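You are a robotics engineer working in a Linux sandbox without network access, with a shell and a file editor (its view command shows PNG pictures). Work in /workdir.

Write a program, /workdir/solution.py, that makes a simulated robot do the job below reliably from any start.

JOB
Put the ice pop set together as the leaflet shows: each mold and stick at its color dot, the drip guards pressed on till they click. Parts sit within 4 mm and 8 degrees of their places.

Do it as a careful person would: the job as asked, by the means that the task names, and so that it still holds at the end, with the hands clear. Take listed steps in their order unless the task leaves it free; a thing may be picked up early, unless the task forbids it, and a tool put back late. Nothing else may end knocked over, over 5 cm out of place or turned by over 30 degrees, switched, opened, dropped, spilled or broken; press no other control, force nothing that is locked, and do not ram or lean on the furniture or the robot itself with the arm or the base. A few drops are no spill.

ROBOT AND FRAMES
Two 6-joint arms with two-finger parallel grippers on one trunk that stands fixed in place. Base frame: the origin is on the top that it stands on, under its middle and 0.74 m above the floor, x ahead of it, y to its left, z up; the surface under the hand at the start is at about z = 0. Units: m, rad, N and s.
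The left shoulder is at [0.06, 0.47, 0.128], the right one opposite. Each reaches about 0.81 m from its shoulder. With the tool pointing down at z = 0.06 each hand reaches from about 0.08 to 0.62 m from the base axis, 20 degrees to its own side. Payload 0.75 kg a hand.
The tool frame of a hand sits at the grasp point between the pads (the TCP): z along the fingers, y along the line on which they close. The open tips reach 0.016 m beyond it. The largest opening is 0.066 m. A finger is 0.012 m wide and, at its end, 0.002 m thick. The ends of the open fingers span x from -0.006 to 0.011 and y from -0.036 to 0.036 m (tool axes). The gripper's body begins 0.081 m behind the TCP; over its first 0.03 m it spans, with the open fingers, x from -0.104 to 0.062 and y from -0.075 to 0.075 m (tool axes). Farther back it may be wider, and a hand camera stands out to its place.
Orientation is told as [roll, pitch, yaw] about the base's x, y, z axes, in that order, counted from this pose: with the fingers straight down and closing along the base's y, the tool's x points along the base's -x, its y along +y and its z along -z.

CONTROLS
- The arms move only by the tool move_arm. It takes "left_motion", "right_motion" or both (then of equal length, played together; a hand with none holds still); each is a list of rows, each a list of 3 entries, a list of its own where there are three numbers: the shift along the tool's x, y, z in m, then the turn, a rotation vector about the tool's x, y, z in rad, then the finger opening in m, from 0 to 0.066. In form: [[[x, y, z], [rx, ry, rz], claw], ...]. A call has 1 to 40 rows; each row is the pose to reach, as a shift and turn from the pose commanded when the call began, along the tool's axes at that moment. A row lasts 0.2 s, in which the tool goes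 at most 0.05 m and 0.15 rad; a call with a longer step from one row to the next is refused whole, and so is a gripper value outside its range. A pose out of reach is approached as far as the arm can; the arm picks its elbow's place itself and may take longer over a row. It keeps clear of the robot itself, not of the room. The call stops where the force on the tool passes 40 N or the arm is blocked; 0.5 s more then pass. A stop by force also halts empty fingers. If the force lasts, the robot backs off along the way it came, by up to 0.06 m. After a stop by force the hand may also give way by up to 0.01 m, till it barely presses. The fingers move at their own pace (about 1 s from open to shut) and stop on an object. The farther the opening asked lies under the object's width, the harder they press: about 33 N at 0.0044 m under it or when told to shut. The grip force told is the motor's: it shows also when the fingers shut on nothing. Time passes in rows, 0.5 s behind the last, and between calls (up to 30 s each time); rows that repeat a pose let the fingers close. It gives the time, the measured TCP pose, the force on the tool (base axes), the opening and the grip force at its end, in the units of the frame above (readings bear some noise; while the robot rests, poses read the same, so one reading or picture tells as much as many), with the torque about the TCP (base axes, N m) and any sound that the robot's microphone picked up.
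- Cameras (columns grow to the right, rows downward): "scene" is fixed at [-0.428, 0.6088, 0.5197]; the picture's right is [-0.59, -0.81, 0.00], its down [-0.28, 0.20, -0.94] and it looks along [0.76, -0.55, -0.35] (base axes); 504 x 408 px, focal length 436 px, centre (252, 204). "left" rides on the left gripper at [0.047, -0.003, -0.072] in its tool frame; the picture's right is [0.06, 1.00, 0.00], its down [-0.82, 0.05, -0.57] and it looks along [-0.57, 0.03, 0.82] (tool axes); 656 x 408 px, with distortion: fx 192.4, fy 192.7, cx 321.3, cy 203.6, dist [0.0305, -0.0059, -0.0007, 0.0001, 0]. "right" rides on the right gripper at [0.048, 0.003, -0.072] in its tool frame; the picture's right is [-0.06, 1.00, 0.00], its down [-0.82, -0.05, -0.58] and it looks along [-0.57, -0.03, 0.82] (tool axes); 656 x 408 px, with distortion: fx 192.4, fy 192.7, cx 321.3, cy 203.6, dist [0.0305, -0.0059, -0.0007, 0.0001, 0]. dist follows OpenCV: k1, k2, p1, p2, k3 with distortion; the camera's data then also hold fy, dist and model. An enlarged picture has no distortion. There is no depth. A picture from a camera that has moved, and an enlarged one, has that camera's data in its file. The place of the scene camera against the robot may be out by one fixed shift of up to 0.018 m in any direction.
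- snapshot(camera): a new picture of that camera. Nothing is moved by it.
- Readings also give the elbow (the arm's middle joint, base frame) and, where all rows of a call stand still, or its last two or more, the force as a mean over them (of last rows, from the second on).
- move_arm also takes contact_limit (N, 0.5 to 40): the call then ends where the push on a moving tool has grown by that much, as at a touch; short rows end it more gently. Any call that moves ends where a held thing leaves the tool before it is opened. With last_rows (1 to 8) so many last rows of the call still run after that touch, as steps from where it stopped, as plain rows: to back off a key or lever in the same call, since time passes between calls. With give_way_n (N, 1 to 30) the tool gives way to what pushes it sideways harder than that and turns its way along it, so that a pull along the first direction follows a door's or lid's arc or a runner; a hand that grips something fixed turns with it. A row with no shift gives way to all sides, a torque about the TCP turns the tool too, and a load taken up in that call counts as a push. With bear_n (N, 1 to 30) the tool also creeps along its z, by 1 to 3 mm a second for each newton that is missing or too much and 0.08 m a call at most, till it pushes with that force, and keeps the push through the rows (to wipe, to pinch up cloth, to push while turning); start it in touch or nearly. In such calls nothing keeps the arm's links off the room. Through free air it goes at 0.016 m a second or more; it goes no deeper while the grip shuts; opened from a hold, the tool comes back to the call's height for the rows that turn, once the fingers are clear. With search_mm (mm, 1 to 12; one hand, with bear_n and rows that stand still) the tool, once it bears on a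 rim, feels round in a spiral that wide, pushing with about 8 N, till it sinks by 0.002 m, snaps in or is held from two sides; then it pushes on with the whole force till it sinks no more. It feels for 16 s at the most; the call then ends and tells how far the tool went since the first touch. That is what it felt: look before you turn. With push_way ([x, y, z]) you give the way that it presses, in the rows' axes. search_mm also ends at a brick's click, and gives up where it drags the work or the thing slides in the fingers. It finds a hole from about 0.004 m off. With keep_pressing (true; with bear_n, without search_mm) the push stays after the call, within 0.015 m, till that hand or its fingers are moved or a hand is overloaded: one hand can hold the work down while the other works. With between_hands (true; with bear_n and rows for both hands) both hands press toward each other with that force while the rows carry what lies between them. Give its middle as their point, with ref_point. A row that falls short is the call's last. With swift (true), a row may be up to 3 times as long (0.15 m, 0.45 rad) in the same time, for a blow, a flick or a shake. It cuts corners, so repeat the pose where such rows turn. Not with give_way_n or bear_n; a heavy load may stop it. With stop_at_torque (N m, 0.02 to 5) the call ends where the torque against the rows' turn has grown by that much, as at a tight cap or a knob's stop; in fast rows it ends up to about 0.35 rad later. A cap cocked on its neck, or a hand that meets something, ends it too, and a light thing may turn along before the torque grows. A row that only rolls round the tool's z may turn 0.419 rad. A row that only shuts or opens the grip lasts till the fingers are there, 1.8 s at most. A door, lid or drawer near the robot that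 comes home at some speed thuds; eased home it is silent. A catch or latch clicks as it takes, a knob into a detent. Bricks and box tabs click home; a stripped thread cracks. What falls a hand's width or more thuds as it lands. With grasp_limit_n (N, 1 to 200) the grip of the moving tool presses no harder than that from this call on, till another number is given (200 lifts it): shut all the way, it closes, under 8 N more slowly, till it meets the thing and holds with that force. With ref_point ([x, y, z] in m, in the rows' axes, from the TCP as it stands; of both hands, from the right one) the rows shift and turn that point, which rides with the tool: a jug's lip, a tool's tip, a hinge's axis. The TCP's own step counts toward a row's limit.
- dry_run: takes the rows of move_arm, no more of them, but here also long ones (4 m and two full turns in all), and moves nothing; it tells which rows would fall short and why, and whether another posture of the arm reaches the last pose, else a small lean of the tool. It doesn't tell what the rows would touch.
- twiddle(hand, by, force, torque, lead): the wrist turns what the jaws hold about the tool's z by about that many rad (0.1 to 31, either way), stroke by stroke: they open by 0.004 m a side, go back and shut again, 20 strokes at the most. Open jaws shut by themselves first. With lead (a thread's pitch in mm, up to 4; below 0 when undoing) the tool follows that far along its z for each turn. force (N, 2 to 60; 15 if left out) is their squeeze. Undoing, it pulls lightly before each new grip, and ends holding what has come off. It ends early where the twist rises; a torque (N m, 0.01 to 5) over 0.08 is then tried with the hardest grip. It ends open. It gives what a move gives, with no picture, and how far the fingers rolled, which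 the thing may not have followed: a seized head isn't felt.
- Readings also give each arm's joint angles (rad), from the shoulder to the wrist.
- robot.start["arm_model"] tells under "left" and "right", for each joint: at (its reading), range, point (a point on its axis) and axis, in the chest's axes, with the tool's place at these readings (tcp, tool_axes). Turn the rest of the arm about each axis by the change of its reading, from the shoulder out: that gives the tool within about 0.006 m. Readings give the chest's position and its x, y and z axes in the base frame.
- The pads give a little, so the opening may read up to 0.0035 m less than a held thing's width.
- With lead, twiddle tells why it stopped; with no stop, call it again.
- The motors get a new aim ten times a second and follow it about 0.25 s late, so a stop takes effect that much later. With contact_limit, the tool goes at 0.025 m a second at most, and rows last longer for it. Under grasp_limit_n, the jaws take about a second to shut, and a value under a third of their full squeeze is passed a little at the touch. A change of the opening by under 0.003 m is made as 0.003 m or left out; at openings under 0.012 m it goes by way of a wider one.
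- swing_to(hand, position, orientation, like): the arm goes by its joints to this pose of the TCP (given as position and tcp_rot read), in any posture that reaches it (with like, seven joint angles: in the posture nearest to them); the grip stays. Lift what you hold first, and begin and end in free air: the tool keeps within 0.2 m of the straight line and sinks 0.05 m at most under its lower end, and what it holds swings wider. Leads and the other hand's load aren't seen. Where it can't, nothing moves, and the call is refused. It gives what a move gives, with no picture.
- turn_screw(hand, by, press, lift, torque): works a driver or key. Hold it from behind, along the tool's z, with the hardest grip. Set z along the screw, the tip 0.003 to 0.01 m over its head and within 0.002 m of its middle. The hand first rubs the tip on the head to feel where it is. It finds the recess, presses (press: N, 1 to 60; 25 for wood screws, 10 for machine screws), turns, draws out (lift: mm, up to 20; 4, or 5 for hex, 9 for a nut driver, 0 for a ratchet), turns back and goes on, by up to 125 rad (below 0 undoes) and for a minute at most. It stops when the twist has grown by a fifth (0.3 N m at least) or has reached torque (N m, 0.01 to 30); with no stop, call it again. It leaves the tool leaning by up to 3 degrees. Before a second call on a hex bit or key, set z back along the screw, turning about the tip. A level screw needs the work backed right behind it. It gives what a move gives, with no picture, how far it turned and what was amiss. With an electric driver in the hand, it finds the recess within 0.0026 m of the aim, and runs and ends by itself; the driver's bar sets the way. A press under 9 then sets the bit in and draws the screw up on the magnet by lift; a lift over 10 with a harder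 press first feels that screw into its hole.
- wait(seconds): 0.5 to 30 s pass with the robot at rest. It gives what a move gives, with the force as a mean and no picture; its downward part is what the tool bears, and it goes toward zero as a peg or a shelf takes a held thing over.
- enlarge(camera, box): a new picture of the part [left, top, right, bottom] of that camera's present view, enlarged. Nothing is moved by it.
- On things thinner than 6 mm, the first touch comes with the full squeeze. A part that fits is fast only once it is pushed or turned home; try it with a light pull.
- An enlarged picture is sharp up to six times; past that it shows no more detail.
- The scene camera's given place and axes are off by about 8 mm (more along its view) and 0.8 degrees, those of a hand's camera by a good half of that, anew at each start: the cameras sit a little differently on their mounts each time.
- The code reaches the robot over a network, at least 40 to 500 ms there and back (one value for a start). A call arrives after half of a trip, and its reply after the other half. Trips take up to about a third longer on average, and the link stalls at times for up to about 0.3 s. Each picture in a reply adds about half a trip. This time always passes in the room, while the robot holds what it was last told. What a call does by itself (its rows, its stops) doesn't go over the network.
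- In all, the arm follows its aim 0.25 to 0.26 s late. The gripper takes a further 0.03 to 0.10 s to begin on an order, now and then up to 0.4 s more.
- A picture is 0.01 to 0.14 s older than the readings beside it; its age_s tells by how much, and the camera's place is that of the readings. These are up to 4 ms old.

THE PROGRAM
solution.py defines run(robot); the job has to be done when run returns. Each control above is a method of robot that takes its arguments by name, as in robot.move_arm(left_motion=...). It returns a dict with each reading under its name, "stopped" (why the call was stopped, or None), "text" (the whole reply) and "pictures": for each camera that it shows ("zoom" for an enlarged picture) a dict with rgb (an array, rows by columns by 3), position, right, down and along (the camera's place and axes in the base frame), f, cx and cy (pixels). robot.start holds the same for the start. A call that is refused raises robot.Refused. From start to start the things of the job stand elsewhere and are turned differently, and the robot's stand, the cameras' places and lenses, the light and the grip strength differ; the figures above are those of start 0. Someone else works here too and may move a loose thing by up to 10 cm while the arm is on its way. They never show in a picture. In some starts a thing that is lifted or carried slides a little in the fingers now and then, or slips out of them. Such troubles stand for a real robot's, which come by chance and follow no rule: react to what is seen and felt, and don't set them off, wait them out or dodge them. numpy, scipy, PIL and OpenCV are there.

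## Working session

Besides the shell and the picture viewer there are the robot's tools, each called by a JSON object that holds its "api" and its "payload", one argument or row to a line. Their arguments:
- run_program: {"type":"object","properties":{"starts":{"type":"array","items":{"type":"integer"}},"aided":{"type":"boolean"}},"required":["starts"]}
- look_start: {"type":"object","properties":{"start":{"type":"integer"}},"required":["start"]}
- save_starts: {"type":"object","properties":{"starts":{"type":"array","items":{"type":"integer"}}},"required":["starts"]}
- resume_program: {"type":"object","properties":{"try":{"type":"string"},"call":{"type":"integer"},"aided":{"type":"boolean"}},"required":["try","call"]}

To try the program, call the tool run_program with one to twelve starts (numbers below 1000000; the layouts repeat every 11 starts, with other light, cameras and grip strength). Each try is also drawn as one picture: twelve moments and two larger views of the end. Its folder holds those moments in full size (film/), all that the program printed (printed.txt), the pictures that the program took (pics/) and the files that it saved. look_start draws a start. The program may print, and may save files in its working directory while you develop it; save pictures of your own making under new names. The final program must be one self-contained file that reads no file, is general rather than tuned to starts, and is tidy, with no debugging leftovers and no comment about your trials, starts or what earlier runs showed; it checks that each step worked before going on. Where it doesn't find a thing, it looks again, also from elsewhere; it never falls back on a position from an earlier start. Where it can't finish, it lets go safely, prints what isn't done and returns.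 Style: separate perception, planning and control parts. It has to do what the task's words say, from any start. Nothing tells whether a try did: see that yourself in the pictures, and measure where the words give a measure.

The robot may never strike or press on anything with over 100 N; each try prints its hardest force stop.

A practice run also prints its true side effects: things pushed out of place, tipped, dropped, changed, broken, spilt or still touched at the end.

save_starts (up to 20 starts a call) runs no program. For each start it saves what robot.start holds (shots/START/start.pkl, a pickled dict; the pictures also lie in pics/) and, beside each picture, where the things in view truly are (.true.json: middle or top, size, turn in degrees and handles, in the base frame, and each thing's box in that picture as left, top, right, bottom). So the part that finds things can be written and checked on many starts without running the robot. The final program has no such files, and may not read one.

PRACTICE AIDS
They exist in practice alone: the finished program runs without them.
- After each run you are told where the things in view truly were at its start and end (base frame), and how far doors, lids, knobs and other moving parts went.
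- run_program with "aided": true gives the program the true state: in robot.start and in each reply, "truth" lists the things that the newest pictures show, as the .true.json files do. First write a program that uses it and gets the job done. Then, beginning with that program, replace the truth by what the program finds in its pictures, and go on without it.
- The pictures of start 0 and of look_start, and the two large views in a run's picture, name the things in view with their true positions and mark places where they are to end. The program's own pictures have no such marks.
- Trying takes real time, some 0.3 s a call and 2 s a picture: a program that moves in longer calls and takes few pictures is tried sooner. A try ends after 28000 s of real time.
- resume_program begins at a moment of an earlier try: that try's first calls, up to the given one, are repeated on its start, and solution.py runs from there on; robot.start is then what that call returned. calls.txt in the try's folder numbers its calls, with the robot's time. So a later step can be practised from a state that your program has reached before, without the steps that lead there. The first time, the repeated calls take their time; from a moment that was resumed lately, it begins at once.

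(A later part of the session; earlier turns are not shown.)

```bash
cd /workdir; cat src/a_geometry.py src/b_robot.py src/c_parts.py
```

```text
"""Puts the ice pop set together: molds into the stand, drip guards pressed on, sticks through the guards.

The file runs from the general to the particular: geometry, models, perception, planning, control, and the job.
Poses are 4 x 4 matrices in the base frame; most functions take stacks of them as well.
"""
import itertools
from dataclasses import dataclass, replace

import cv2
import numpy as np
from scipy import ndimage
from scipy.spatial import ConvexHull
from scipy.spatial.transform import Rotation

# ---------------------------------------------------------------------------------------------------------------------
# Geometry
# ---------------------------------------------------------------------------------------------------------------------

X, Y, Z = 0, 1, 2
MM = 0.001
DEG = np.pi / 180


def make_pose(rotation, position):
    rotation, position = np.asarray(rotation, float), np.asarray(position, float)
    pose = np.zeros(np.broadcast_shapes(rotation.shape[:-2], position.shape[:-1]) + (4, 4))
    pose[..., :3, :3], pose[..., :3, 3], pose[..., 3, 3] = rotation, position, 1
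    return pose


def shift(x=0.0, y=0.0, z=0.0):
    return make_pose(np.eye(3), np.stack(np.broadcast_arrays(x, y, z), -1))


def turn(axis, angle):
    i, j = (axis + 1) % 3, (axis + 2) % 3
    pose = np.zeros(np.shape(angle) + (4, 4))
    pose[..., axis, axis] = pose[..., 3, 3] = 1
    pose[..., i, i] = pose[..., j, j] = np.cos(angle)
    pose[..., j, i], pose[..., i, j] = np.sin(angle), -np.sin(angle)
    return pose


def invert(pose):
    back = np.swapaxes(pose[..., :3, :3], -1, -2)
    return make_pose(back, -(back @ pose[..., :3, 3:])[..., 0])


def place_points(pose, points):
    return points @ np.swapaxes(pose[..., :3, :3], -1, -2) + pose[..., None, :3, 3]


def from_twist(twist):
    """The pose of a shift (first three numbers) and a rotation vector (last three)."""
    twist = np.asarray(twist, float)
    rotation = Rotation.from_rotvec(twist[..., 3:].reshape(-1, 3)).as_matrix()
    return make_pose(rotation.reshape(twist.shape[:-1] + (3, 3)), twist[..., :3])


def to_twist(pose):
    vector = Rotation.from_matrix(pose[..., :3, :3].reshape(-1, 3, 3)).as_rotvec()
    return np.concatenate([pose[..., :3, 3], vector.reshape(pose.shape[:-2] + (3,))], -1)


def blend(start, end, shares):
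    """Poses on the straight way from one pose to another."""
    twist = to_twist(invert(start) @ end)
    return start[..., None, :, :] @ from_twist(np.asarray(shares)[:, None] * twist[..., None, :])


def length(vectors):
    return np.linalg.norm(vectors, axis=-1)


def unit(vectors):
    return vectors / (length(vectors)[..., None] + 1e-12)


def apart(first, second):
    """Distance and angle between two poses."""
    twist = to_twist(invert(first) @ second)
    return length(twist[..., :3]), length(twist[..., 3:])


def heading_of(pose):
    return np.arctan2(pose[..., Y, X], pose[..., X, X])


def levelled(pose, height):
    return shift(pose[X, 3], pose[Y, 3], height) @ turn(Z, heading_of(pose))


def combinations(*axes):
    """Flat arrays that run through every combination of the given values."""
    return [values.ravel() for values in np.meshgrid(*axes, indexing="ij")]


def rounded_outline(half_x, half_y, radius, z, facets=4):
    """Corners of a rounded rectangle, counterclockwise."""
    corners = []
    for quarter, (sx, sy) in enumerate([(1, 1), (-1, 1), (-1, -1), (1, -1)]):
        for angle in (quarter + np.linspace(0, 1, facets + 1)) * np.pi / 2:
            corners.append([sx * (half_x - radius) + radius * np.cos(angle),
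                            sy * (half_y - radius) + radius * np.sin(angle), z])
    return np.array(corners)


@dataclass
class Block:
    """An obstacle: a box whose edges along its z are rounded."""
    pose: np.ndarray
    half: tuple
    radius: float = 0.0

    def distance(self, points):
        beyond = np.abs((points - self.pose[:3, 3]) @ self.pose[:3, :3]) - self.half
        x, y, z = beyond[:, X] + self.radius, beyond[:, Y] + self.radius, beyond[:, Z]
        side = np.hypot(np.maximum(x, 0), np.maximum(y, 0)) + np.minimum(np.maximum(x, y), 0) - self.radius
        return np.hypot(np.maximum(side, 0), np.maximum(z, 0)) + np.minimum(np.maximum(side, z), 0)

    @staticmethod
    def rod(start, end, radius):
        start, end = np.asarray(start, float), np.asarray(end, float)
        rotation = Rotation.align_vectors([end - start], [[0, 0, 1]])[0].as_matrix()
        return Block(make_pose(rotation, (start + end) / 2), (radius, radius, length(end - start) / 2), radius)
# ---------------------------------------------------------------------------------------------------------------------
# Models: the robot
# ---------------------------------------------------------------------------------------------------------------------

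SIDES = ("left", "right")
SHOULDER = {"left": np.array([0.06, 0.47, 0.128]), "right": np.array([0.06, -0.47, 0.128])}
JOINT_SIGNS = {"left": np.array([-1, 1, 1, -1, 1, -1]), "right": np.ones(6)}
JOINT_AXES = (Z, Y, Y, X, Y, X)
JOINT_LOW = np.array([-2.9, -1.72, 0.45, -1.9, 0.3, -2.97])
JOINT_HIGH = np.array([2.9, 1.17, 2.9, 1.9, 2.14, 2.97])
UPPER_ARM, FOREARM, HAND = (0.06, 0.0, 0.3), 0.3, 0.2
POINTING_DOWN = turn(Y, np.pi)
WIDEST = 0.066

# Cross sections of a finger from its tip back: z, least and greatest x, inner and outer face beyond the jaw's line.
FINGER_SECTIONS = MM * np.array([(16, -3, 10, 0, 2), (0, -9, 15, 1.5, 10), (-20, -17, 21, 4, 21),
                                 (-45, -27, 29, 7, 30), (-75, -19, 20, 8, 30)])
# The rest of the hand as boxes (x from, to, y from, to, z from, to): rail, camera, motor, bracket, wrist.
HAND_BOXES = MM * np.array([(-22, 22, -77, 77, -99, -76), (25, 62, -16, 16, -95, -70), (-40, 28, -30, 30, -135, -95),
                            (-118, -40, -26, 26, -138, -95), (-32, 32, -38, 38, -222, -135)])
FIXED_BLOCKS = [Block.rod((0, 0, 0), (0, 0, 0.046), 0.049), Block.rod((0, 0, 0), (0, 0, 0.1), 0.041),
                Block.rod((0, 0, 0.09), (-0.26, 0, 0.8), 0.024)]
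for _x, _y, _z in SHOULDER.values():
    FIXED_BLOCKS += [Block.rod((_x, _y, 0), (_x, _y, height), radius) for height, radius in ((0.012, 0.108), (0.08, 0.074), (0.17, 0.062))]
    FIXED_BLOCKS += [Block(shift(_x - 0.14, _y, 0.03), (0.07, 0.06, 0.03))]
# The robot itself keeps its hands, as if they were wide open, this far from its feet.
KEEP_OUT = [Block.rod((x, y, -0.1), (x, y, 0.09), 0.112) for x, y, _ in SHOULDER.values()] + FIXED_BLOCKS[:3]


def link_poses(side, joints):
    """The poses of the six joints and, last, of the tool."""
    joints = np.asarray(joints, float) - [0, 0, np.pi / 2, 0, 0, 0]
    steps = [shift(*SHOULDER[side]), np.eye(4), shift(*UPPER_ARM), shift(FOREARM), np.eye(4), np.eye(4)]
    poses = [np.eye(4)]
    for index, (step, axis) in enumerate(zip(steps, JOINT_AXES)):
        poses.append(poses[-1] @ step @ turn(axis, joints[..., index]))
    return poses[1:] + [poses[-1] @ shift(HAND) @ turn(Y, np.pi / 2)]


def tool_pose(side, joints):
    return link_poses(side, joints)[-1]


def solve_joints(side, pose):
    """The elbow-up joint angles for a tool pose; not a number where it is out of reach."""
    wrist = pose[..., :3, 3] - HAND * pose[..., :3, Z] - SHOULDER[side]
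    upper, reach = length(UPPER_ARM), length(wrist)
    with np.errstate(invalid="ignore"):
        at_shoulder = np.arccos((upper ** 2 + reach ** 2 - FOREARM ** 2) / (2 * upper * reach))
        at_elbow = np.arccos((upper ** 2 + FOREARM ** 2 - reach ** 2) / (2 * upper * FOREARM))
    waist = np.arctan2(wrist[..., Y], wrist[..., X])
    upper_rise = np.arctan2(wrist[..., Z], length(wrist[..., :2])) + at_shoulder
    forearm_dip = np.pi - at_elbow - upper_rise
    shoulder = np.arctan2(UPPER_ARM[Z], UPPER_ARM[X]) - upper_rise
    rest = invert(turn(Z, waist) @ turn(Y, forearm_dip)) @ pose @ turn(Y, -np.pi / 2)
    return np.stack([waist, shoulder, forearm_dip + np.pi / 2 - shoulder, np.arctan2(rest[..., 1, 0], -rest[..., 2, 0]),
                     np.arccos(np.clip(rest[..., 0, 0], -1, 1)), np.arctan2(rest[..., 0, 1], rest[..., 0, 2])], -1)


def joint_room(joints):
    """How far the joints are from their nearest limit; below zero where they cannot be reached."""
    return np.nan_to_num(np.minimum(joints - JOINT_LOW, JOINT_HIGH - joints).min(-1), nan=-1.0)


def jacobian(side, joints, point=None):
    """Shift of a point on the tool and turn of the tool (rows) for a turn of each joint (columns)."""
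    *poses, tool = link_poses(side, joints)
    point = tool[..., :3, 3] if point is None else point
    return np.stack([np.concatenate([np.cross(pose[..., :3, axis], point - pose[..., :3, 3]), pose[..., :3, axis]], -1)
                     for pose, axis in zip(poses, JOINT_AXES)], -1)


def gravity_load(side, joints):
    """Roughly the torque of the arm's weight on each joint."""
    poses = link_poses(side, joints)
    masses = [(1, 0.8, (0.04, 0, 0.2)), (2, 0.73, (0.19, 0, 0)), (4, 0.11, (0.046, 0, 0)), (5, 0.5, (0.11, 0, 0.01))]
    load = np.zeros(np.shape(joints))
    for link, mass, centre in masses:
        point = place_points(poses[link], np.array([centre]))[..., 0, :]
        load[..., :link + 1] -= 9.81 * mass * jacobian(side, joints, point)[..., Z, :link + 1]
    return load


def finger_corners(opening, sign, sections=FINGER_SECTIONS):
    return np.array([(x, sign * (opening / 2 + y), z) for z, *rest in sections for x in rest[:2] for y in rest[2:]])


def box_surface(box, spacing):
    axes = [np.linspace(low, high, int(np.ceil((high - low) / spacing)) + 1) for low, high in np.reshape(box, (3, 2))]
    points = np.stack(combinations(*axes), -1)
    return points[np.isclose(points[..., None], np.reshape(box, (3, 2))).any((1, 2))]


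def hand_spheres(opening):
    """Spheres (x, y, z, radius) that cover the hand with the margin that it needs."""
    spheres = []
    for z in MM * np.array([16, 12, 7, 0, -8, -17, -27, -38, -50, -62, -74]):
        low, high, inner, outer = [np.interp(-z, -FINGER_SECTIONS[:, 0], column) for column in FINGER_SECTIONS.T[1:]]
        spheres += [(x, sign * (opening / 2 + y), z, 1.2 * MM + 0.04 * (0.016 - z)) for sign in (-1, 1)
                    for x in np.linspace(low, high, 3 if z > -0.01 else 4) for y in (inner, outer)]
    spheres += [(*point, 7 * MM) for point in BODY_POINTS]
    return np.array(spheres)


BODY_POINTS = np.vstack([box_surface(box, spacing) for box, spacing in zip(HAND_BOXES, (0.023, 0.02, 0.04, 0.027, 0.045))])
# ---------------------------------------------------------------------------------------------------------------------
# Models: the parts. Each has its origin in its middle, z up as it finally stands, x across its thin side.
# ---------------------------------------------------------------------------------------------------------------------

CONTOUR, CREASE, MARK = 0, 1, 2


def loft(*outlines):
    """The corners of a convex piece from outlines given in millimetres."""
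    return MM * np.vstack([rounded_outline(*outline) for outline in outlines])


def edge_samples(start, end, first, second, kind, spacing):
    """Rows of point, direction, the normals of the faces on either side, kind and length, along one edge."""
    count = max(1, round(length(end - start) / spacing))
    return [[*(start + (index + 0.5) / count * (end - start)), *unit(end - start), *first, *second, kind,
             length(end - start) / count] for index in range(count)]


class Shape:
    """A part as convex pieces, with flat outlines (marks) that show from above, some through a rim (window)."""

    def __init__(self, name, pieces, marks=(), window=None, spacing=2.5 * MM, marks_only=False):
        self.name, self.window = name, window
        self.corners, self.planes, self.main_planes, rows = np.vstack(pieces), [], [], []
        self.half = np.abs(self.corners).max(0)
        self.pieces = pieces
        for corners in pieces:
            hull = ConvexHull(corners)
            self.planes.append(np.unique(hull.equations.round(7), axis=0))
            normals = np.vstack([np.eye(3), -np.eye(3)])
            if np.ptp(corners[:, Z]) > 0.08:
                normals = hull.equations[np.argmax(normals @ hull.equations[:, :3].T, 1), :3]
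            self.main_planes.append(np.float32(np.column_stack([normals, -(normals @ corners.T).max(1)])))
            for facet, corner in itertools.product(range(len(hull.simplices)), range(3)):
                other = hull.neighbors[facet, corner]
                first, second = hull.equations[facet, :3], hull.equations[other, :3]
                if other > facet and first @ second < 0.99999 and not marks_only:
                    start, end = corners[np.delete(hull.simplices[facet], corner)]
                    rows += edge_samples(start, end, first, second, CREASE if first @ second < 0.3 else CONTOUR, spacing)
        for corners in marks:
            for start, end in zip(corners, np.roll(corners, -1, 0)):
                if length(end - start) > 1e-6:
                    rows += edge_samples(start, end, (0, 0, 1), unit(np.cross(end - start, (0, 0, 1))), MARK, spacing)
        rows = np.array(rows)
        self.points, self.directions, self.first, self.second = np.split(rows[:, :12], 4, 1)
        self.kinds, self.lengths = rows[:, 12], rows[:, 13]
        self.filling = self.samples(48)
        self.boxes = [np.column_stack([corners.min(0), corners.max(0)]) for corners in pieces]

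    def samples(self, count, margin=1.0 * MM):
        """Points that fill the part, evenly up to its corners."""
        points = np.random.default_rng(0).uniform(-1, 1, (6000, 3)) * self.half
        points = points[np.any([(points @ planes[:, :3].T + planes[:, 3]).max(1) < -margin for planes in self.planes], 0)]
        chosen, gaps = [], length(points)
        for _ in range(count):
            chosen.append(points[np.argmax(gaps)])
            gaps = np.minimum(gaps if len(chosen) > 1 else np.inf, length(points - chosen[-1]))
        return np.array(chosen)

    def resting(self, rotation):
        """The pose with this rotation in which the part touches the table."""
        return shift(z=-place_points(rotation, self.corners)[..., Z].min(-1)) @ rotation

    def hides(self, eye, points):
        """Which points (in the part's frame) lie behind the part as seen from the eye."""
        hidden = np.zeros(len(points), bool)
        for planes in self.planes:
            at_eye, at_points = planes[:, :3] @ eye + planes[:, 3] + 2e-4, points @ planes[:, :3].T + planes[:, 3] + 2e-4
            with np.errstate(divide="ignore", invalid="ignore"):
                crossing = at_eye / (at_eye - at_points)
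            enters = np.where(at_eye > 0, np.where(at_points < 0, crossing, 2), 0).max(1)
            leaves = np.where((at_eye <= 0) & (at_points > 0), crossing, 1).min(1)
            hidden |= enters < leaves
        return hidden

    def met_by(self, eyes, rays):
        """For each eye and its row of rays (in the part's frame): which meet the part, taken with sharp corners."""
        met = False
        for planes in self.main_planes:
            slopes = np.float32(rays) @ planes[:, :3].T + np.float32(1e-9)
            crossing = -np.float32(eyes @ planes[:, :3].T + planes[:, 3])[:, None] / slopes
            met = met | (np.where(slopes < 0, crossing, 0).max(-1) < np.where(slopes > 0, crossing, np.inf).min(-1))
        return met

    def edges_seen(self, eye):
        """The indices of the edge samples that show from the eye, and which of them lie on the outline."""
        rays = unit(eye - self.points)
        first, second = (self.first * rays).sum(1), (self.second * rays).sum(1)
        mark = self.kinds == MARK
        outline = ~mark & (first * second < 0)
        seen = outline | ((self.kinds == CREASE) & (first > 0.15) & (second > 0.15))
        seen[seen] = ~self.hides(eye, self.points[seen])
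        through = first > 0.15
        if self.window is not None:
            depth = (self.half[Z] - self.points[:, Z]) / np.maximum(first, 0.15)
            through &= (depth < 1e-4) | (np.abs(self.points + rays * depth[:, None])[:, :2] < self.window).all(1)
        indices = np.flatnonzero(seen | (mark & through))
        return indices, outline[indices]


SLOT_PITCH, SLOT_Y, DOT_Y = 0.062, 0.008, -0.034
SLOT_X = (np.arange(4) - 1.5) * SLOT_PITCH
DOTS = [loft((7.8, 7.8, 7.8, 9.3)) + (x, DOT_Y, 0) for x in SLOT_X]
STAND = Shape("stand", [loft((130, 50, 9.5, -9), (130, 50, 9.5, 9))],
              [loft((130, 50, 9.5, 9))] + [loft((12, 23, 4.5, 9)) + (x, SLOT_Y, 0) for x in SLOT_X] + DOTS,
              spacing=5 * MM, marks_only=True)
MOLD = Shape("mold", [loft((9.7, 21.4, 2.5, -44.3), (14, 25, 5.3, 44.5))], [loft((12, 23, 3.5, 44.5))])
GUARD = Shape("drip guard", [loft((18, 29, 5.8, -1.5), (18, 29, 5.8, 9)), loft((10.7, 21.9, 2.4, -9), (10.7, 21.9, 2.4, -1))],
              [loft((15.6, 26.6, 4.4, 9)), loft((15.4, 26.5, 4.4, 1.6)), loft((2.7, 7.2, 0.5, 1.2))],
              window=(15.6 * MM, 26.6 * MM))
STICK = Shape("stick", [(loft((21.8, 10.8, 3.5, -5), (21.8, 10.8, 3.5, 5)) + (34.1 * MM, 0, 0))[:, ::-1],
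                        MM * np.array([(x, y * side, z) for x in (-1.5, 1.5) for side in (-1, 1)
                                       for y, z in ((3, -56), (5.7, -48), (5.7, 13))])])

# The ways in which each part can lie: a turn about one of its axes, in degrees.
RESTS = {STAND: [(X, 0)],
         MOLD: [(X, 0), (X, 180)] + [(axis, angle) for axis in (X, Y) for angle in (70, 88, 106)],
         GUARD: [(X, 0), (X, 180)] + [(axis, angle) for axis in (X, Y) for angle in (25, 55, 90, 155)],
         STICK: [(X, 0), (X, 90), (Y, 70), (Y, 90), (Y, 110)]}
BOARD_TOP = 0.008
MOLD_BOARD_HALF, STICK_BOARD_HALF = np.array([0.085, 0.105]), np.array([0.1, 0.12])
MOLD_HOLDERS = [shift(x, y, 0.012) for x in (-0.042, 0.042) for y in (-0.052, 0.052)]
MOLD_HOLDER_HALF, STICK_HOLDER_HALF = (0.02, 0.031, 0.012), (0.014, 0.014, 0.022)


@dataclass
class Step:
    """How one kind of part goes onto what comes before it (its base), and how it is handled."""
    base: Shape
    seat: float  # height of its middle over that of its base
    depth: float  # how far it sinks into its base
    lift: float  # how far it has to rise to come free of a holder
    grips: tuple  # heights at which it can be gripped, the best first
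    asides: tuple  # how far off its axis it can be gripped, as a share of the way to its edge
    setbacks: tuple  # how far the pads may stay short of its middle
    wide_cost: float  # drawback of a grip across its wide side
    sight_cost: float  # drawback of a grip in which it points away from the camera
    lookout: tuple  # how far aside of and above its entry it is held to see the base
    drops: tuple  # how far over its seat it may be let go
    rests: tuple  # the ways in which it may be put down for a new grip


STEPS = {MOLD: Step(STAND, seat=0.0395, depth=0.014, lift=0.04, grips=(0.028, 0.01), asides=(0,), setbacks=(0, 0.004, 0.008),
                    wide_cost=0.3, sight_cost=0.3, lookout=(0.02, 0.035), drops=(0,), rests=((X, 0), (Y, 87.2), (X, 87.7))),
         GUARD: Step(MOLD, seat=0.0475, depth=0.007, lift=0.03, grips=(0.004,), asides=(0, -0.45, 0.45),
                     setbacks=(0, 0.003, 0.006, 0.0085, 0.011), wide_cost=1.0, sight_cost=0.3, lookout=(0.03, 0.035),
                     drops=(0,), rests=((X, 0), (Y, 90), (X, 90))),
         STICK: Step(GUARD, seat=-0.011, depth=0.068, lift=0.05, grips=(0.038,), asides=(0,), setbacks=(0, 0.004, 0.008, 0.011),
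                     wide_cost=0.5, sight_cost=2.0, lookout=(0.0, 0.022), drops=(0, 0.02, 0.035), rests=((Y, 90),))}
TRAY_FLOOR = 1.4 * MM


def seat_on_base(shape, slot):
    return shift(*((SLOT_X[slot], SLOT_Y) if shape is MOLD else (0, 0)), STEPS[shape].seat)


@dataclass(eq=False)
class Part:
    shape: Shape
    colour: int
    pose: np.ndarray
    slot: int = None  # at which slot it is seated

    @property
    def fixed(self):
        return self.shape is STAND or self.slot is not None

    def blocks(self):
        return [Block(self.pose @ shift(*box.mean(1)), np.ptp(box, axis=1) / 2, 1.5 * MM) for box in self.shape.boxes]

    def spheres(self):
        """Spheres (x, y, z, radius) that cover the part."""
        points = place_points(self.pose, np.vstack([box_surface(box, 0.015) for box in self.shape.boxes]))
        return np.column_stack([points, np.full(len(points), 2 * MM)])
```

```bash
cd /workdir; cat src/d_perception.py src/e_calibration.py
```

```text
# ---------------------------------------------------------------------------------------------------------------------
# Perception
# ---------------------------------------------------------------------------------------------------------------------

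NEAR_BOX, WIDE_BOX = (130, 0, 526, 246), (60, 0, 596, 333)
UNSEEN, DARK, OTHER, TABLE, WOOD, WHITE, RED, ORANGE, GREEN, BLUE = range(10)
UNDECIDED = 0.58
COLOUR_NAMES = {RED: "red", ORANGE: "orange", GREEN: "green", BLUE: "blue"}


def tints(rgb):
    """For each pixel the logarithms of red over green and of blue over green, and of the brightest of the three."""
    logs = np.log(cv2.GaussianBlur(rgb, (0, 0), 1).astype(np.float32) + 8)
    return logs[..., ::2] - logs[..., 1:2], logs.max(-1)


class Palette:
    """The tint of the table in one camera, as its views show it, and that of white things, which follows from it."""
    USUAL_TABLE = (-0.085, -0.075)
    BETWEEN_ARMS = np.stack(combinations(np.arange(-0.05, 0.45, 0.005), np.arange(-0.5, 0.5, 0.005), [0.0]), -1)

    def __init__(self, views=()):
        samples = [[self.USUAL_TABLE] * 20]
        for view in views:
            row, column, shown = view.locate(self.BETWEEN_ARMS)
            samples.append(tints(view.rgb)[0][row[shown], column[shown]])
        red, blue = np.vstack(samples).T
        greenish, steps = (red + blue < -0.06) & (np.abs(red - blue) < 0.25), np.arange(-0.5, 0.5, 0.01)
        counts = cv2.GaussianBlur(np.histogram2d(red[greenish], blue[greenish], bins=steps)[0], (0, 0), 2.5)
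        self.table = steps[list(np.unravel_index(counts.argmax(), counts.shape))] + 0.005
        self.white = (self.table[0] - self.table[1] + 0.03) * np.array([0.5, -0.5])

    def labels(self, rgb):
        tint, light = tints(rgb)
        red, blue = np.moveaxis(tint - np.float32(self.white), -1, 0)
        smooth = cv2.blur(tint, (3, 3))
        # Lamps and shadows shift a tint between warm and cool, but hardly between green and magenta.
        metric = np.array([[1 / 0.2, 1 / 0.07], [-1 / 0.2, 1 / 0.07]], np.float32)
        from_table, from_white = [length((smooth - np.float32(centre)) @ metric) for centre in (self.table, self.white)]
        reddest_wood = 0.57 - 0.31 * np.exp(np.minimum(light - 5.55, 0) / 0.45)
        rules = {DARK: light < np.log(36), RED: (red > 0.35) & (blue > 0.1 - 0.5 * red),
                 GREEN: (red < -0.2) & (blue < -0.3), BLUE: (red < -0.25) & (blue > 0.18),
                 ORANGE: (red > reddest_wood) & (blue < -0.4 * red), WOOD: (red > 0.06) & (blue < -0.22) & (red - blue > 0.34),
                 TABLE: (from_table < from_white) & (from_table < 2.6), WHITE: from_white < 2.4}
        return np.select(list(rules.values()), list(rules), OTHER).astype(np.uint8)


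def camera_pose(picture):
    axes = Rotation.from_matrix(np.column_stack([picture["right"], picture["down"], picture["along"]]))
    return make_pose(axes.as_matrix(), picture["position"])


class View:
    """An enlarged, hence undistorted, picture of a hand's camera."""

    def __init__(self, picture, calibration, joints, opening):
        self.rgb, self.calibration, self.joints, self.opening = picture["rgb"], calibration, joints, opening
        self.focal, self.centre = picture["f"], np.array([picture["cx"], picture["cy"]]) - 0.5
        self.update()

    def update(self, finger_margin=1.5 * MM):
        """Takes the camera's place, and where the fingers hide the scene, from the present calibration."""
        self.camera = self.calibration.camera(self.joints)
        self.labels = self.calibration.palette.labels(self.rgb)
        self.free = np.ones(self.rgb.shape[:2], np.uint8)
        rail = box_surface(HAND_BOXES[0], 1.0)
        for corners in (finger_corners(self.opening, -1), finger_corners(self.opening, 1), rail):
            seen = place_points(invert(self.calibration.eye), corners)
            seen = (seen[:, None] + finger_margin * np.array([(1, 1, 0), (1, -1, 0), (-1, 1, 0), (-1, -1, 0)])).reshape(-1, 3)
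            cv2.fillConvexPoly(self.free, cv2.convexHull(self.pixels(seen).round().astype(np.int32)), 0)
        self.free[:3], self.free[-3:], self.free[:, :3], self.free[:, -3:] = 0, 0, 0, 0

    def pixels(self, seen):
        """Where points in the camera's frame fall in the picture."""
        return self.focal * seen[..., :2] / np.maximum(seen[..., 2:], 0.004) + self.centre

    def locate(self, points):
        """Row and column of points of the base frame, and whether the picture shows that place."""
        back = invert(self.camera)
        x, y, z = (back[:3, :3] @ points.reshape(-1, 3).T + back[:3, 3:]).astype(np.float32).reshape(3, *points.shape[:-1])
        scale = np.float32(self.focal) / np.maximum(z, 0.004)
        row = np.clip(y * scale + np.float32(self.centre[Y] + 0.5), 0, self.free.shape[0] - 1).astype(np.int32)
        column = np.clip(x * scale + np.float32(self.centre[X] + 0.5), 0, self.free.shape[1] - 1).astype(np.int32)
        return row, column, (self.free[row, column] > 0) & (z > 0.02)

    def profiles(self, pixels, normals, offsets):
        """The picture's colours across edges, smoothed along them."""
        along = normals[:, None, ::-1] * (1, -1)
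        across = pixels[:, None] + offsets[..., None] * normals[:, None]
        return sum(cv2.remap(self.rgb, (across + step * along).astype(np.float32), None, cv2.INTER_LINEAR,
                             borderMode=cv2.BORDER_REPLICATE).astype(np.float32) for step in (-1.5, -0.5, 0.5, 1.5)) / 4


@dataclass
class Fit:
    pose: np.ndarray
    quality: float = 0.0  # the share of the expected edges that were found; middling where few are expected
    support: float = 0.0  # their number
    information: np.ndarray = None  # how firmly they fix the pose
    filled: float = 0.0  # how well the part's colour fills it
    agreement: float = 0.0  # that, less how far the colour runs on round it
    covered: float = 0.0  # how much of the patch of that colour it covers

    @property
    def merit(self):
        return self.quality + 0.5 * (self.agreement + self.covered)


@dataclass
class Edges:
    """Expected edges: how they move (pixels) with the pose, and the edge strength at offsets across each."""
    motion: np.ndarray
    offsets: np.ndarray
    strength: np.ndarray
    weights: np.ndarray
    scale: np.ndarray


def hidden(eye, points, parts):
    """Which of the points lie behind one of the parts."""
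    behind = np.zeros(len(points), bool)
    for part in parts:
        back = invert(part.pose)
        behind |= part.shape.hides(place_points(back, eye[None])[0], place_points(back, points))
    return behind


def measure_edges(view, shape, pose, frame, reach, hiders):
    to_camera = invert(view.camera) @ pose
    indices, outline = shape.edges_seen(invert(to_camera)[:3, 3])
    points = place_points(pose, shape.points[indices])
    shown = view.locate(points)[2]
    shown[shown] = ~hidden(view.camera[:3, 3], points[shown], hiders)
    if shown.sum() < 4:
        return None
    indices, outline, points = indices[shown], outline[shown], points[shown]
    seen = place_points(to_camera, shape.points[indices])
    pixels, scale = view.pixels(seen), view.focal / seen[:, Z]
    along = (view.pixels(seen + 1e-4 * shape.directions[indices] @ to_camera[:3, :3].T) - pixels) / 1e-4
    normals = unit(along)[:, ::-1] * (1, -1)
    offsets = np.linspace(-1, 1, 41) * np.maximum(reach * scale, 4.0)[:, None]
    half_step = np.maximum(0.8, 0.5 * (offsets[:, 1:2] - offsets[:, :1]))
    change = np.log((view.profiles(pixels, normals, offsets + half_step) + 20)
                    / (view.profiles(pixels, normals, offsets - half_step) + 20))
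    light = change.mean(-1)
    strength = np.hypot(light, 1.5 * length(change - light[..., None]))
    push = np.column_stack([normals, -(normals * seen[:, :2]).sum(1) / seen[:, Z]]) * scale[:, None]
    push = push @ (invert(view.camera) @ frame)[:3, :3]
    motion = np.hstack([push, np.cross(place_points(invert(frame), points), push)])
    weights = shape.lengths[indices] * length(along) / scale / (2.5 * MM)
    return Edges(motion, offsets, strength, weights * np.where(outline | (shape.kinds[indices] == MARK), 1, 0.3), scale)


def edge_peaks(edges):
    """Places and merits (0 to 1) of the strength's peaks across each edge."""
    before, at, after = edges.strength[:, :-2], edges.strength[:, 1:-1], edges.strength[:, 2:]
    step = edges.offsets[:, 1:2] - edges.offsets[:, :1]
    places = edges.offsets[:, 1:-1] + step * np.clip(0.5 * (before - after) / np.minimum(before - 2 * at + after, -1e-6), -1, 1)
    merits = np.clip((at - 0.025) / 0.1, 0, 1) * (at / (at.max(1, keepdims=True) + 1e-6)) ** 0.3
    return places, merits * ((at > before) & (at >= after))


def search_twist(edges, twist, spread, reach, random):
    """Samples its way to the twist that lays the most edges on peaks; for starts too rough to refine."""
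    merits = np.pad(edge_peaks(edges)[1], ((0, 0), (1, 1)))
    motion = edges.motion / (edges.offsets[:, 1:2] - edges.offsets[:, :1])
    mean, covariance, rows = twist, np.diag(np.square(spread)), np.arange(len(motion))
    for width in (5, 3.5, 2.5, 1.8, 1.3, 1):
        nearness = np.exp(-0.5 * ((np.arange(41)[:, None] - np.arange(41)) / width) ** 2)
        reward = np.pad((merits[:, :, None] * nearness).max(1), ((0, 0), (1, 1)), constant_values=0.1)
        samples = random.multivariate_normal(mean, covariance, 400, method="eigh")
        columns = np.clip((samples - twist) @ motion.T + 21.5, 0, 42).astype(int)
        scores = reward[rows, columns] @ edges.weights / edges.weights.sum() - 0.004 * np.square(samples / spread).sum(1)
        best = samples[np.argsort(-scores)[:30]]
        mean, covariance = best.mean(0), 1.3 * np.cov(best.T) + 0.1 * covariance
    return mean


def fit_edges(shape, pose, views, spread, frame, reach, hiders):
    """Lays a shape on the edges in the views. It may shift and turn by about `spread` along the axes of `frame`."""
    frame = shift(*pose[:3, 3]) if frame is None else frame
    start, twist, spread, random = invert(frame) @ pose, np.zeros(6), np.asarray(spread), np.random.default_rng(0)
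    reaches = [reach * 0.5 ** step for step in range(6) if reach * 0.5 ** step > 2 * MM] + [2 * MM, 1 * MM]
    for stage, reach in enumerate(reaches):
        moved = frame @ from_twist(twist)
        found = [measure_edges(view, shape, moved @ start, make_pose(frame[:3, :3], moved[:3, 3]), reach, hiders) for view in views]
        found = [vars(edges).values() for edges in found if edges is not None]
        if not found:
            return Fit(pose, UNDECIDED)
        edges, before = Edges(*map(np.concatenate, zip(*found))), twist
        if stage == 0 and reach > 3 * MM:
            twist = search_twist(edges, twist, spread, reach, random)
        places, merits = edge_peaks(edges)
        finest = np.hypot(0.45, 0.15 * MM * edges.scale)
        for share in (0.2, 0.14, 0.1, 0.1, 0, 0, 0) if stage == len(reaches) - 1 else (0.2, 0.15, 0.1, 0.1):
            width = np.maximum(share * reach * edges.scale, finest)
            misses = places - (edges.motion @ (twist - before))[:, None]
            likely = merits * np.exp(-0.5 * (misses / width[:, None]) ** 2)
            trust = edges.weights / (likely.sum(1) + 0.1) / width ** 2
            information = 0.25 * (edges.motion.T * trust * likely.sum(1)) @ edges.motion
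            pull = 0.25 * edges.motion.T @ (trust * (likely * misses).sum(1)) - twist / spread ** 2
            twist = twist + np.linalg.solve(information + np.diag(spread ** -2.0), pull)
    hits = np.minimum(3 * merits, 1) * np.exp(-0.5 * (misses / (1.5 * finest[:, None])) ** 4)
    support = hits.max(1) @ edges.weights
    return Fit(frame @ from_twist(twist) @ start, (support + 6 * UNDECIDED) / (edges.weights.sum() + 6), support, information)


def labels_at(view, labels, points):
    row, column, shown = view.locate(points)
    return labels[row, column] * shown


def covered_by(view, pose, pieces):
    """The pixels that convex pieces in this pose cover."""
    covered = np.zeros_like(view.labels)
    for corners in pieces:
        seen = place_points(invert(view.camera) @ pose, corners)
        if seen[:, Z].min() > 0.01:
            outline = cv2.convexHull(view.pixels(seen).round().astype(np.int32))
            cv2.fillConvexPoly(covered, outline, 1)
            cv2.polylines(covered, [outline], True, 1, 3)
    return covered > 0


def unexplained(view, known, colour=None):
    """The view's labels without what the known parts cover; the given colour stays where they have another."""
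    labels = view.labels.copy()
    for part in known:
        labels[covered_by(view, part.pose, part.shape.pieces) & ((labels != colour) | (part.colour == colour))] = UNSEEN
        if part.shape is STAND:
            labels[covered_by(view, part.pose, DOTS)] = UNSEEN
    return labels


class Finder:
    """Looks for a part of one shape and colour: first where the colour agrees in all views, then by its edges."""

    def __init__(self, shape, colour, views, known=()):
        self.shape, self.colour, self.views, self.known = shape, colour, views, known
        self.labels = [unexplained(view, known, colour) for view in views]
        self.around = rounded_outline(shape.half[X] + 0.012, shape.half[Y] + 0.012, 0.012, 0, 2)
        self.weights = np.array([0, 0.1, 0.7, 1, 1, 1] + [0.5] * 4, np.float32)
        self.weights[colour] = 1
        self.patches = []

    def share(self, points, doubt=0.3, hope=0.0):
        """The share of each row of points that has the colour, over all views and a fraction of one that is assumed."""
        hits, total = hope * points.shape[-2], (hope + doubt) * points.shape[-2]
        for view, labels in zip(self.views, self.labels):
            found = labels_at(view, labels, points)
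            hits, total = hits + (found == self.colour).sum(-1), total + self.weights[found].sum(-1)
        return hits / total

    def agreement(self, poses, count=None):
        """How well the colour fills the part in these poses and ends round it."""
        halo = 0.7 if self.colour == WHITE else 0.2
        return self.share(place_points(poses, self.shape.filling[:count])) - halo * self.share(place_points(poses, self.around))

    def sample_patches(self, spot):
        """Samples, in each view, the rays of the patch of the colour that lies most nearly on a spot."""
        steps = np.linspace(-1, 1, 81) * (length(self.shape.half) + 0.012)
        plane = np.stack(np.meshgrid(steps, steps, [0.0]), -1)[:, :, 0]
        off_centre, random, self.patches = length(plane) / steps[-1], np.random.default_rng(0), []
        for view, labels in zip(self.views, self.labels):
            eye = view.camera[:3, 3]
            points = spot + plane @ Rotation.align_vectors([spot - eye], [[0, 0, 1]])[0].as_matrix().T
            coloured = (labels_at(view, labels, points) == self.colour) & (off_centre < 1)
            patches, count = ndimage.label(coloured)
            if count:
                sizes = np.bincount(patches.ravel(), np.exp(-4 * off_centre.ravel() ** 2))[1:]
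                chosen = points[np.isin(patches, 1 + np.flatnonzero(sizes > 0.3 * sizes.max()))]
                self.patches.append((eye, random.permutation(chosen)[:120] - eye))

    def coverage(self, poses, count=None):
        """The share of the patches that the part covers in these poses."""
        back = invert(poses.reshape(-1, 4, 4))
        met = [self.shape.met_by(place_points(back, eye[None])[:, 0], rays[:count] @ np.swapaxes(back[:, :3, :3], 1, 2))
               for eye, rays in self.patches]
        return (np.hstack(met).mean(1) if met else np.zeros(len(back))).reshape(poses.shape[:-2])

    def guesses(self, supports, count, yaw_step):
        """Poses at rest on these points that agree with the colour, the best first."""
        random, poses = np.random.default_rng(0), []
        for axis, angle in RESTS[self.shape]:
            rest = self.shape.resting(turn(axis, angle * DEG))
            middle = place_points(rest, self.shape.filling).mean(0)
            centres = supports + (0, 0, middle[Z])
            centres = random.permutation(centres[self.share(centres[:, None]) > 0.4])[:count * 8 // len(RESTS[self.shape])]
            yaws = np.arange(0, 360 if angle % 180 or self.shape is STAND else 180, yaw_step) * DEG
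            poses.append((shift(*centres.T)[:, None] @ turn(Z, yaws) @ shift(*-middle) @ rest).reshape(-1, 4, 4))
        poses = np.concatenate(poses)
        scores = self.agreement(poses, 16)
        order = np.argsort(-scores)
        return poses[order[scores[order] > 0.35]]

    def spots(self, supports):
        """The places where such a part may lie, the likeliest first."""
        centres, spots = self.guesses(supports, 200, 30)[:, :3, 3], []
        while len(centres):
            spots.append(centres[0])
            centres = centres[length(centres[:, :2] - centres[0, :2]) > 0.7 * length(self.shape.half[:2]) + 0.015]
        return spots

    def polish(self, pose):
        """Samples its way to the nearby pose that agrees best with the colour."""
        spread = np.array([0.005, 0.005, 0.003, 0.1, 0.1, 0.15]) * (1, 1, *[self.shape is not STAND] * 3, 1) + 1e-6
        random, mean, width, frame = np.random.default_rng(0), np.zeros(6), spread, shift(*pose[:3, 3])
        for _ in range(5):
            twists = random.normal(mean, width, (120, 6))
            poses = frame @ from_twist(twists) @ invert(frame) @ pose
            sunk = np.maximum(-place_points(poses, self.shape.filling)[..., Z].min(1), 0)
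            scores = self.agreement(poses) + self.coverage(poses) - 0.003 * np.square(twists / spread).sum(1) - 10 * sunk
            best = twists[np.argsort(-scores)[:15]]
            mean, width = best.mean(0), 0.8 * best.std(0) + 0.3 * width
        return frame @ from_twist(mean) @ invert(frame) @ pose

    def fit(self, pose, spread=(0.004, 0.004, 0.004, 0.1, 0.1, 0.1), frame=None, reach=5 * MM):
        """Lays the part on its edges near a pose."""
        fit = fit_edges(self.shape, pose, self.views, spread, frame, reach, self.known)
        fit.filled, fit.agreement = self.share(place_points(fit.pose, self.shape.filling), 0.01, 0.03), self.agreement(fit.pose)
        fit.covered = float(self.coverage(fit.pose))
        return fit

    def identify(self, supports, spot):
        """The best fit, in whatever way of lying, near a spot."""
        self.sample_patches(spot)
        near = length(supports[:, :2] - spot[:2]) < 0.02 + 0.2 * length(self.shape.half)
        poses, fits = self.guesses(supports[near], 150, 15)[:6000], [Fit(shift(*spot))]
        poses = poses[np.argsort(-self.agreement(poses, 16) - self.coverage(poses, 30))]
        while len(poses) and len(fits) < (5 if self.shape is STAND else 20):
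            fits.append(self.fit(self.polish(poses[0])))
            alike = np.einsum("ji,nji->ni", poses[0, :3, :3], poses[:, :3, :3])
            poses = poses[(alike[:, Z] < 0.93) | ((alike[:, X] if self.shape is STAND else np.abs(alike[:, X])) < 0.9)]
        random = np.random.default_rng(0)
        for attempt in range(24 if len(fits) > 1 and self.shape is not STAND else 0):
            fits.sort(key=lambda fit: -fit.merit)
            over = turn(Y, np.pi * (attempt % 4 == 0))
            fits.append(self.fit(fits[attempt % 3].pose @ over @ from_twist(random.normal(0, [0.002] * 3 + [0.12] * 3))))
        return max(fits, key=lambda fit: fit.merit)


def sight_stand(view, guess, known=()):
    """The stand in a view whose camera may be some centimetres and degrees from where it is thought to be."""
    finder = Finder(STAND, WHITE, [view], known)
    fits = [finder.fit(guess @ turn(Z, flip), [0.008] * 3 + [0.04] * 3, view.camera, reach)
            for flip in (0, np.pi) for reach in (0.03, 0.015, 0.006)]
    return finder.fit(max(fits, key=lambda fit: fit.quality).pose, [0.01] * 3 + [0.1] * 3, reach=2 * MM)


def refit(part, view, known):
    """A part that should be within some millimetres of its pose."""
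    spread = (0.003, 0.003, 0.0005, 0.004, 0.004, 0.03) if part.fixed else (0.003, 0.003, 0.002, 0.04, 0.04, 0.05)
    finder = Finder(part.shape, part.colour, [view], known)
    return max((finder.fit(part.pose, spread, reach=reach) for reach in (2 * MM, 5 * MM)), key=lambda fit: fit.quality)


def fit_in_hand(view, part, pads, known):
    """A held part, which can only have slid and turned between the pads."""
    finder, spread = Finder(part.shape, part.colour, [view], known), (0.003, 0.0007, 0.003, 0.015, 0.1, 0.015)
    near = max((finder.fit(part.pose, spread, pads, reach) for reach in (2 * MM, 5 * MM)), key=lambda fit: fit.quality)
    if near.quality > 0.75:
        return near
    x, z, angle = combinations(np.linspace(-0.012, 0.012, 7), np.linspace(-0.012, 0.016, 8), np.linspace(-0.8, 0.8, 13))
    poses = pads @ shift(x, 0, z) @ turn(Y, angle) @ invert(pads) @ part.pose
    best = np.argsort(-finder.share(place_points(poses, part.shape.filling)))
    far = max((finder.fit(pose, spread, pads) for pose in poses[best[:100:5]]), key=lambda fit: fit.quality + fit.filled)
    return far if far.quality + far.filled > near.quality + near.filled + 0.12 else near
class Calibration:
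    """Where an arm truly is for its readings: offsets of its joints, of its camera's mount and of its base."""
    SPREAD = np.array([0.02, 0.02, 0.02, 0.05, 0.03, 0.03] + [0.005] * 3 + [0.008] * 3 + [0.003] * 3 + [0.006] * 3)

    def __init__(self, side, mount, palette, errors=np.zeros(18)):
        self.side, self.mount, self.palette = side, mount, palette
        self.adopt(errors)

    def adopt(self, errors):
        self.errors = errors
        self.base = shift(*SHOULDER[self.side]) @ from_twist(errors[12:]) @ shift(*-SHOULDER[self.side])
        self.eye = self.mount @ from_twist(errors[6:12])

    def links(self, joints):
        return [self.base @ pose for pose in link_poses(self.side, joints + self.errors[:6])]

    def tool(self, joints):
        return self.base @ tool_pose(self.side, joints + self.errors[:6])

    def camera(self, joints):
        return self.tool(joints) @ self.eye

    def joints(self, tool):
        return solve_joints(self.side, invert(self.base) @ tool) - self.errors[:6]

    def sensitivity(self, joints, stand):
        """How the stand seems to shift and turn (in its own frame) for each error, then for a move on the table."""
        seen = invert(self.camera(joints)) @ stand
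        changed = [Calibration(self.side, self.mount, None, self.errors + step).camera(joints) for step in 1e-5 * np.eye(18)]
        slopes = np.moveaxis(to_twist(invert(seen) @ invert(np.array(changed)) @ stand), 0, -1) / 1e-5
        return np.concatenate([slopes, np.broadcast_to(np.eye(6)[:, [0, 1, 5]], slopes.shape[:-1] + (3,))], -1)


class Sighting:
    """The stand as one view shows it: its pose in the camera's frame, and how firmly (in its own frame)."""
    NOISE = np.array([0.4 * MM, 0.4 * MM, 0.5 * MM, 0.003, 0.002, 0.002])

    def __init__(self, view, fit):
        rotation = np.kron(np.eye(2), fit.pose[:3, :3])
        doubt = np.linalg.inv(rotation.T @ fit.information @ rotation + np.eye(6)) + np.diag(self.NOISE ** 2)
        self.view, self.seen = view, invert(view.camera) @ fit.pose
        self.firmness, self.misfit = np.linalg.cholesky(np.linalg.inv(doubt)).T, 0.0


def calibrate(calibrations, sightings):
    """Finds the errors with which all sightings show the stand in one place on the table; returns that place."""
    spread = np.concatenate([Calibration.SPREAD] * len(calibrations) + [np.full(3, 100)])
    stand = levelled(sightings[-1].view.camera @ sightings[-1].seen, STAND.half[Z])
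    for tolerance in (np.inf, 30, 10, 5, 4, 4):
        errors = np.concatenate([calibration.errors for calibration in calibrations] + [np.zeros(3)])
        information, pull = np.diag(spread ** -2.0), -errors / spread ** 2
        for sighting in sightings:
            calibration, joints = sighting.view.calibration, sighting.view.joints
            miss = sighting.firmness @ to_twist(invert(stand) @ calibration.camera(joints) @ sighting.seen)
            slope = np.zeros((6, len(spread)))
            columns = np.r_[18 * calibrations.index(calibration) + np.arange(18), -3:0]
            slope[:, columns] = sighting.firmness @ calibration.sensitivity(joints, stand)
            sighting.misfit = length(miss)
            trust = 1 / (1 + (sighting.misfit / tolerance) ** 2)
            information, pull = information + trust * slope.T @ slope, pull + trust * slope.T @ miss
        *steps, (x, y, yaw) = np.split(np.linalg.solve(information, pull), 18 * np.arange(1, len(calibrations) + 1))
        for calibration, step in zip(calibrations, steps):
            calibration.adopt(calibration.errors + step)
        stand = stand @ shift(x, y) @ turn(Z, yaw)
    return stand


def read_dots(stand, views):
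    """The colour of the dot at each slot."""
    dots = place_points(stand, np.array([rounded_outline(0.004, 0.004, 0.004, 0.009) + (x, DOT_Y, 0) for x in SLOT_X]))
    labels = np.hstack([labels_at(view, view.labels, dots) for view in views])
    return max(itertools.permutations(COLOUR_NAMES), key=lambda order: (labels == np.array(order)[:, None]).sum())
```

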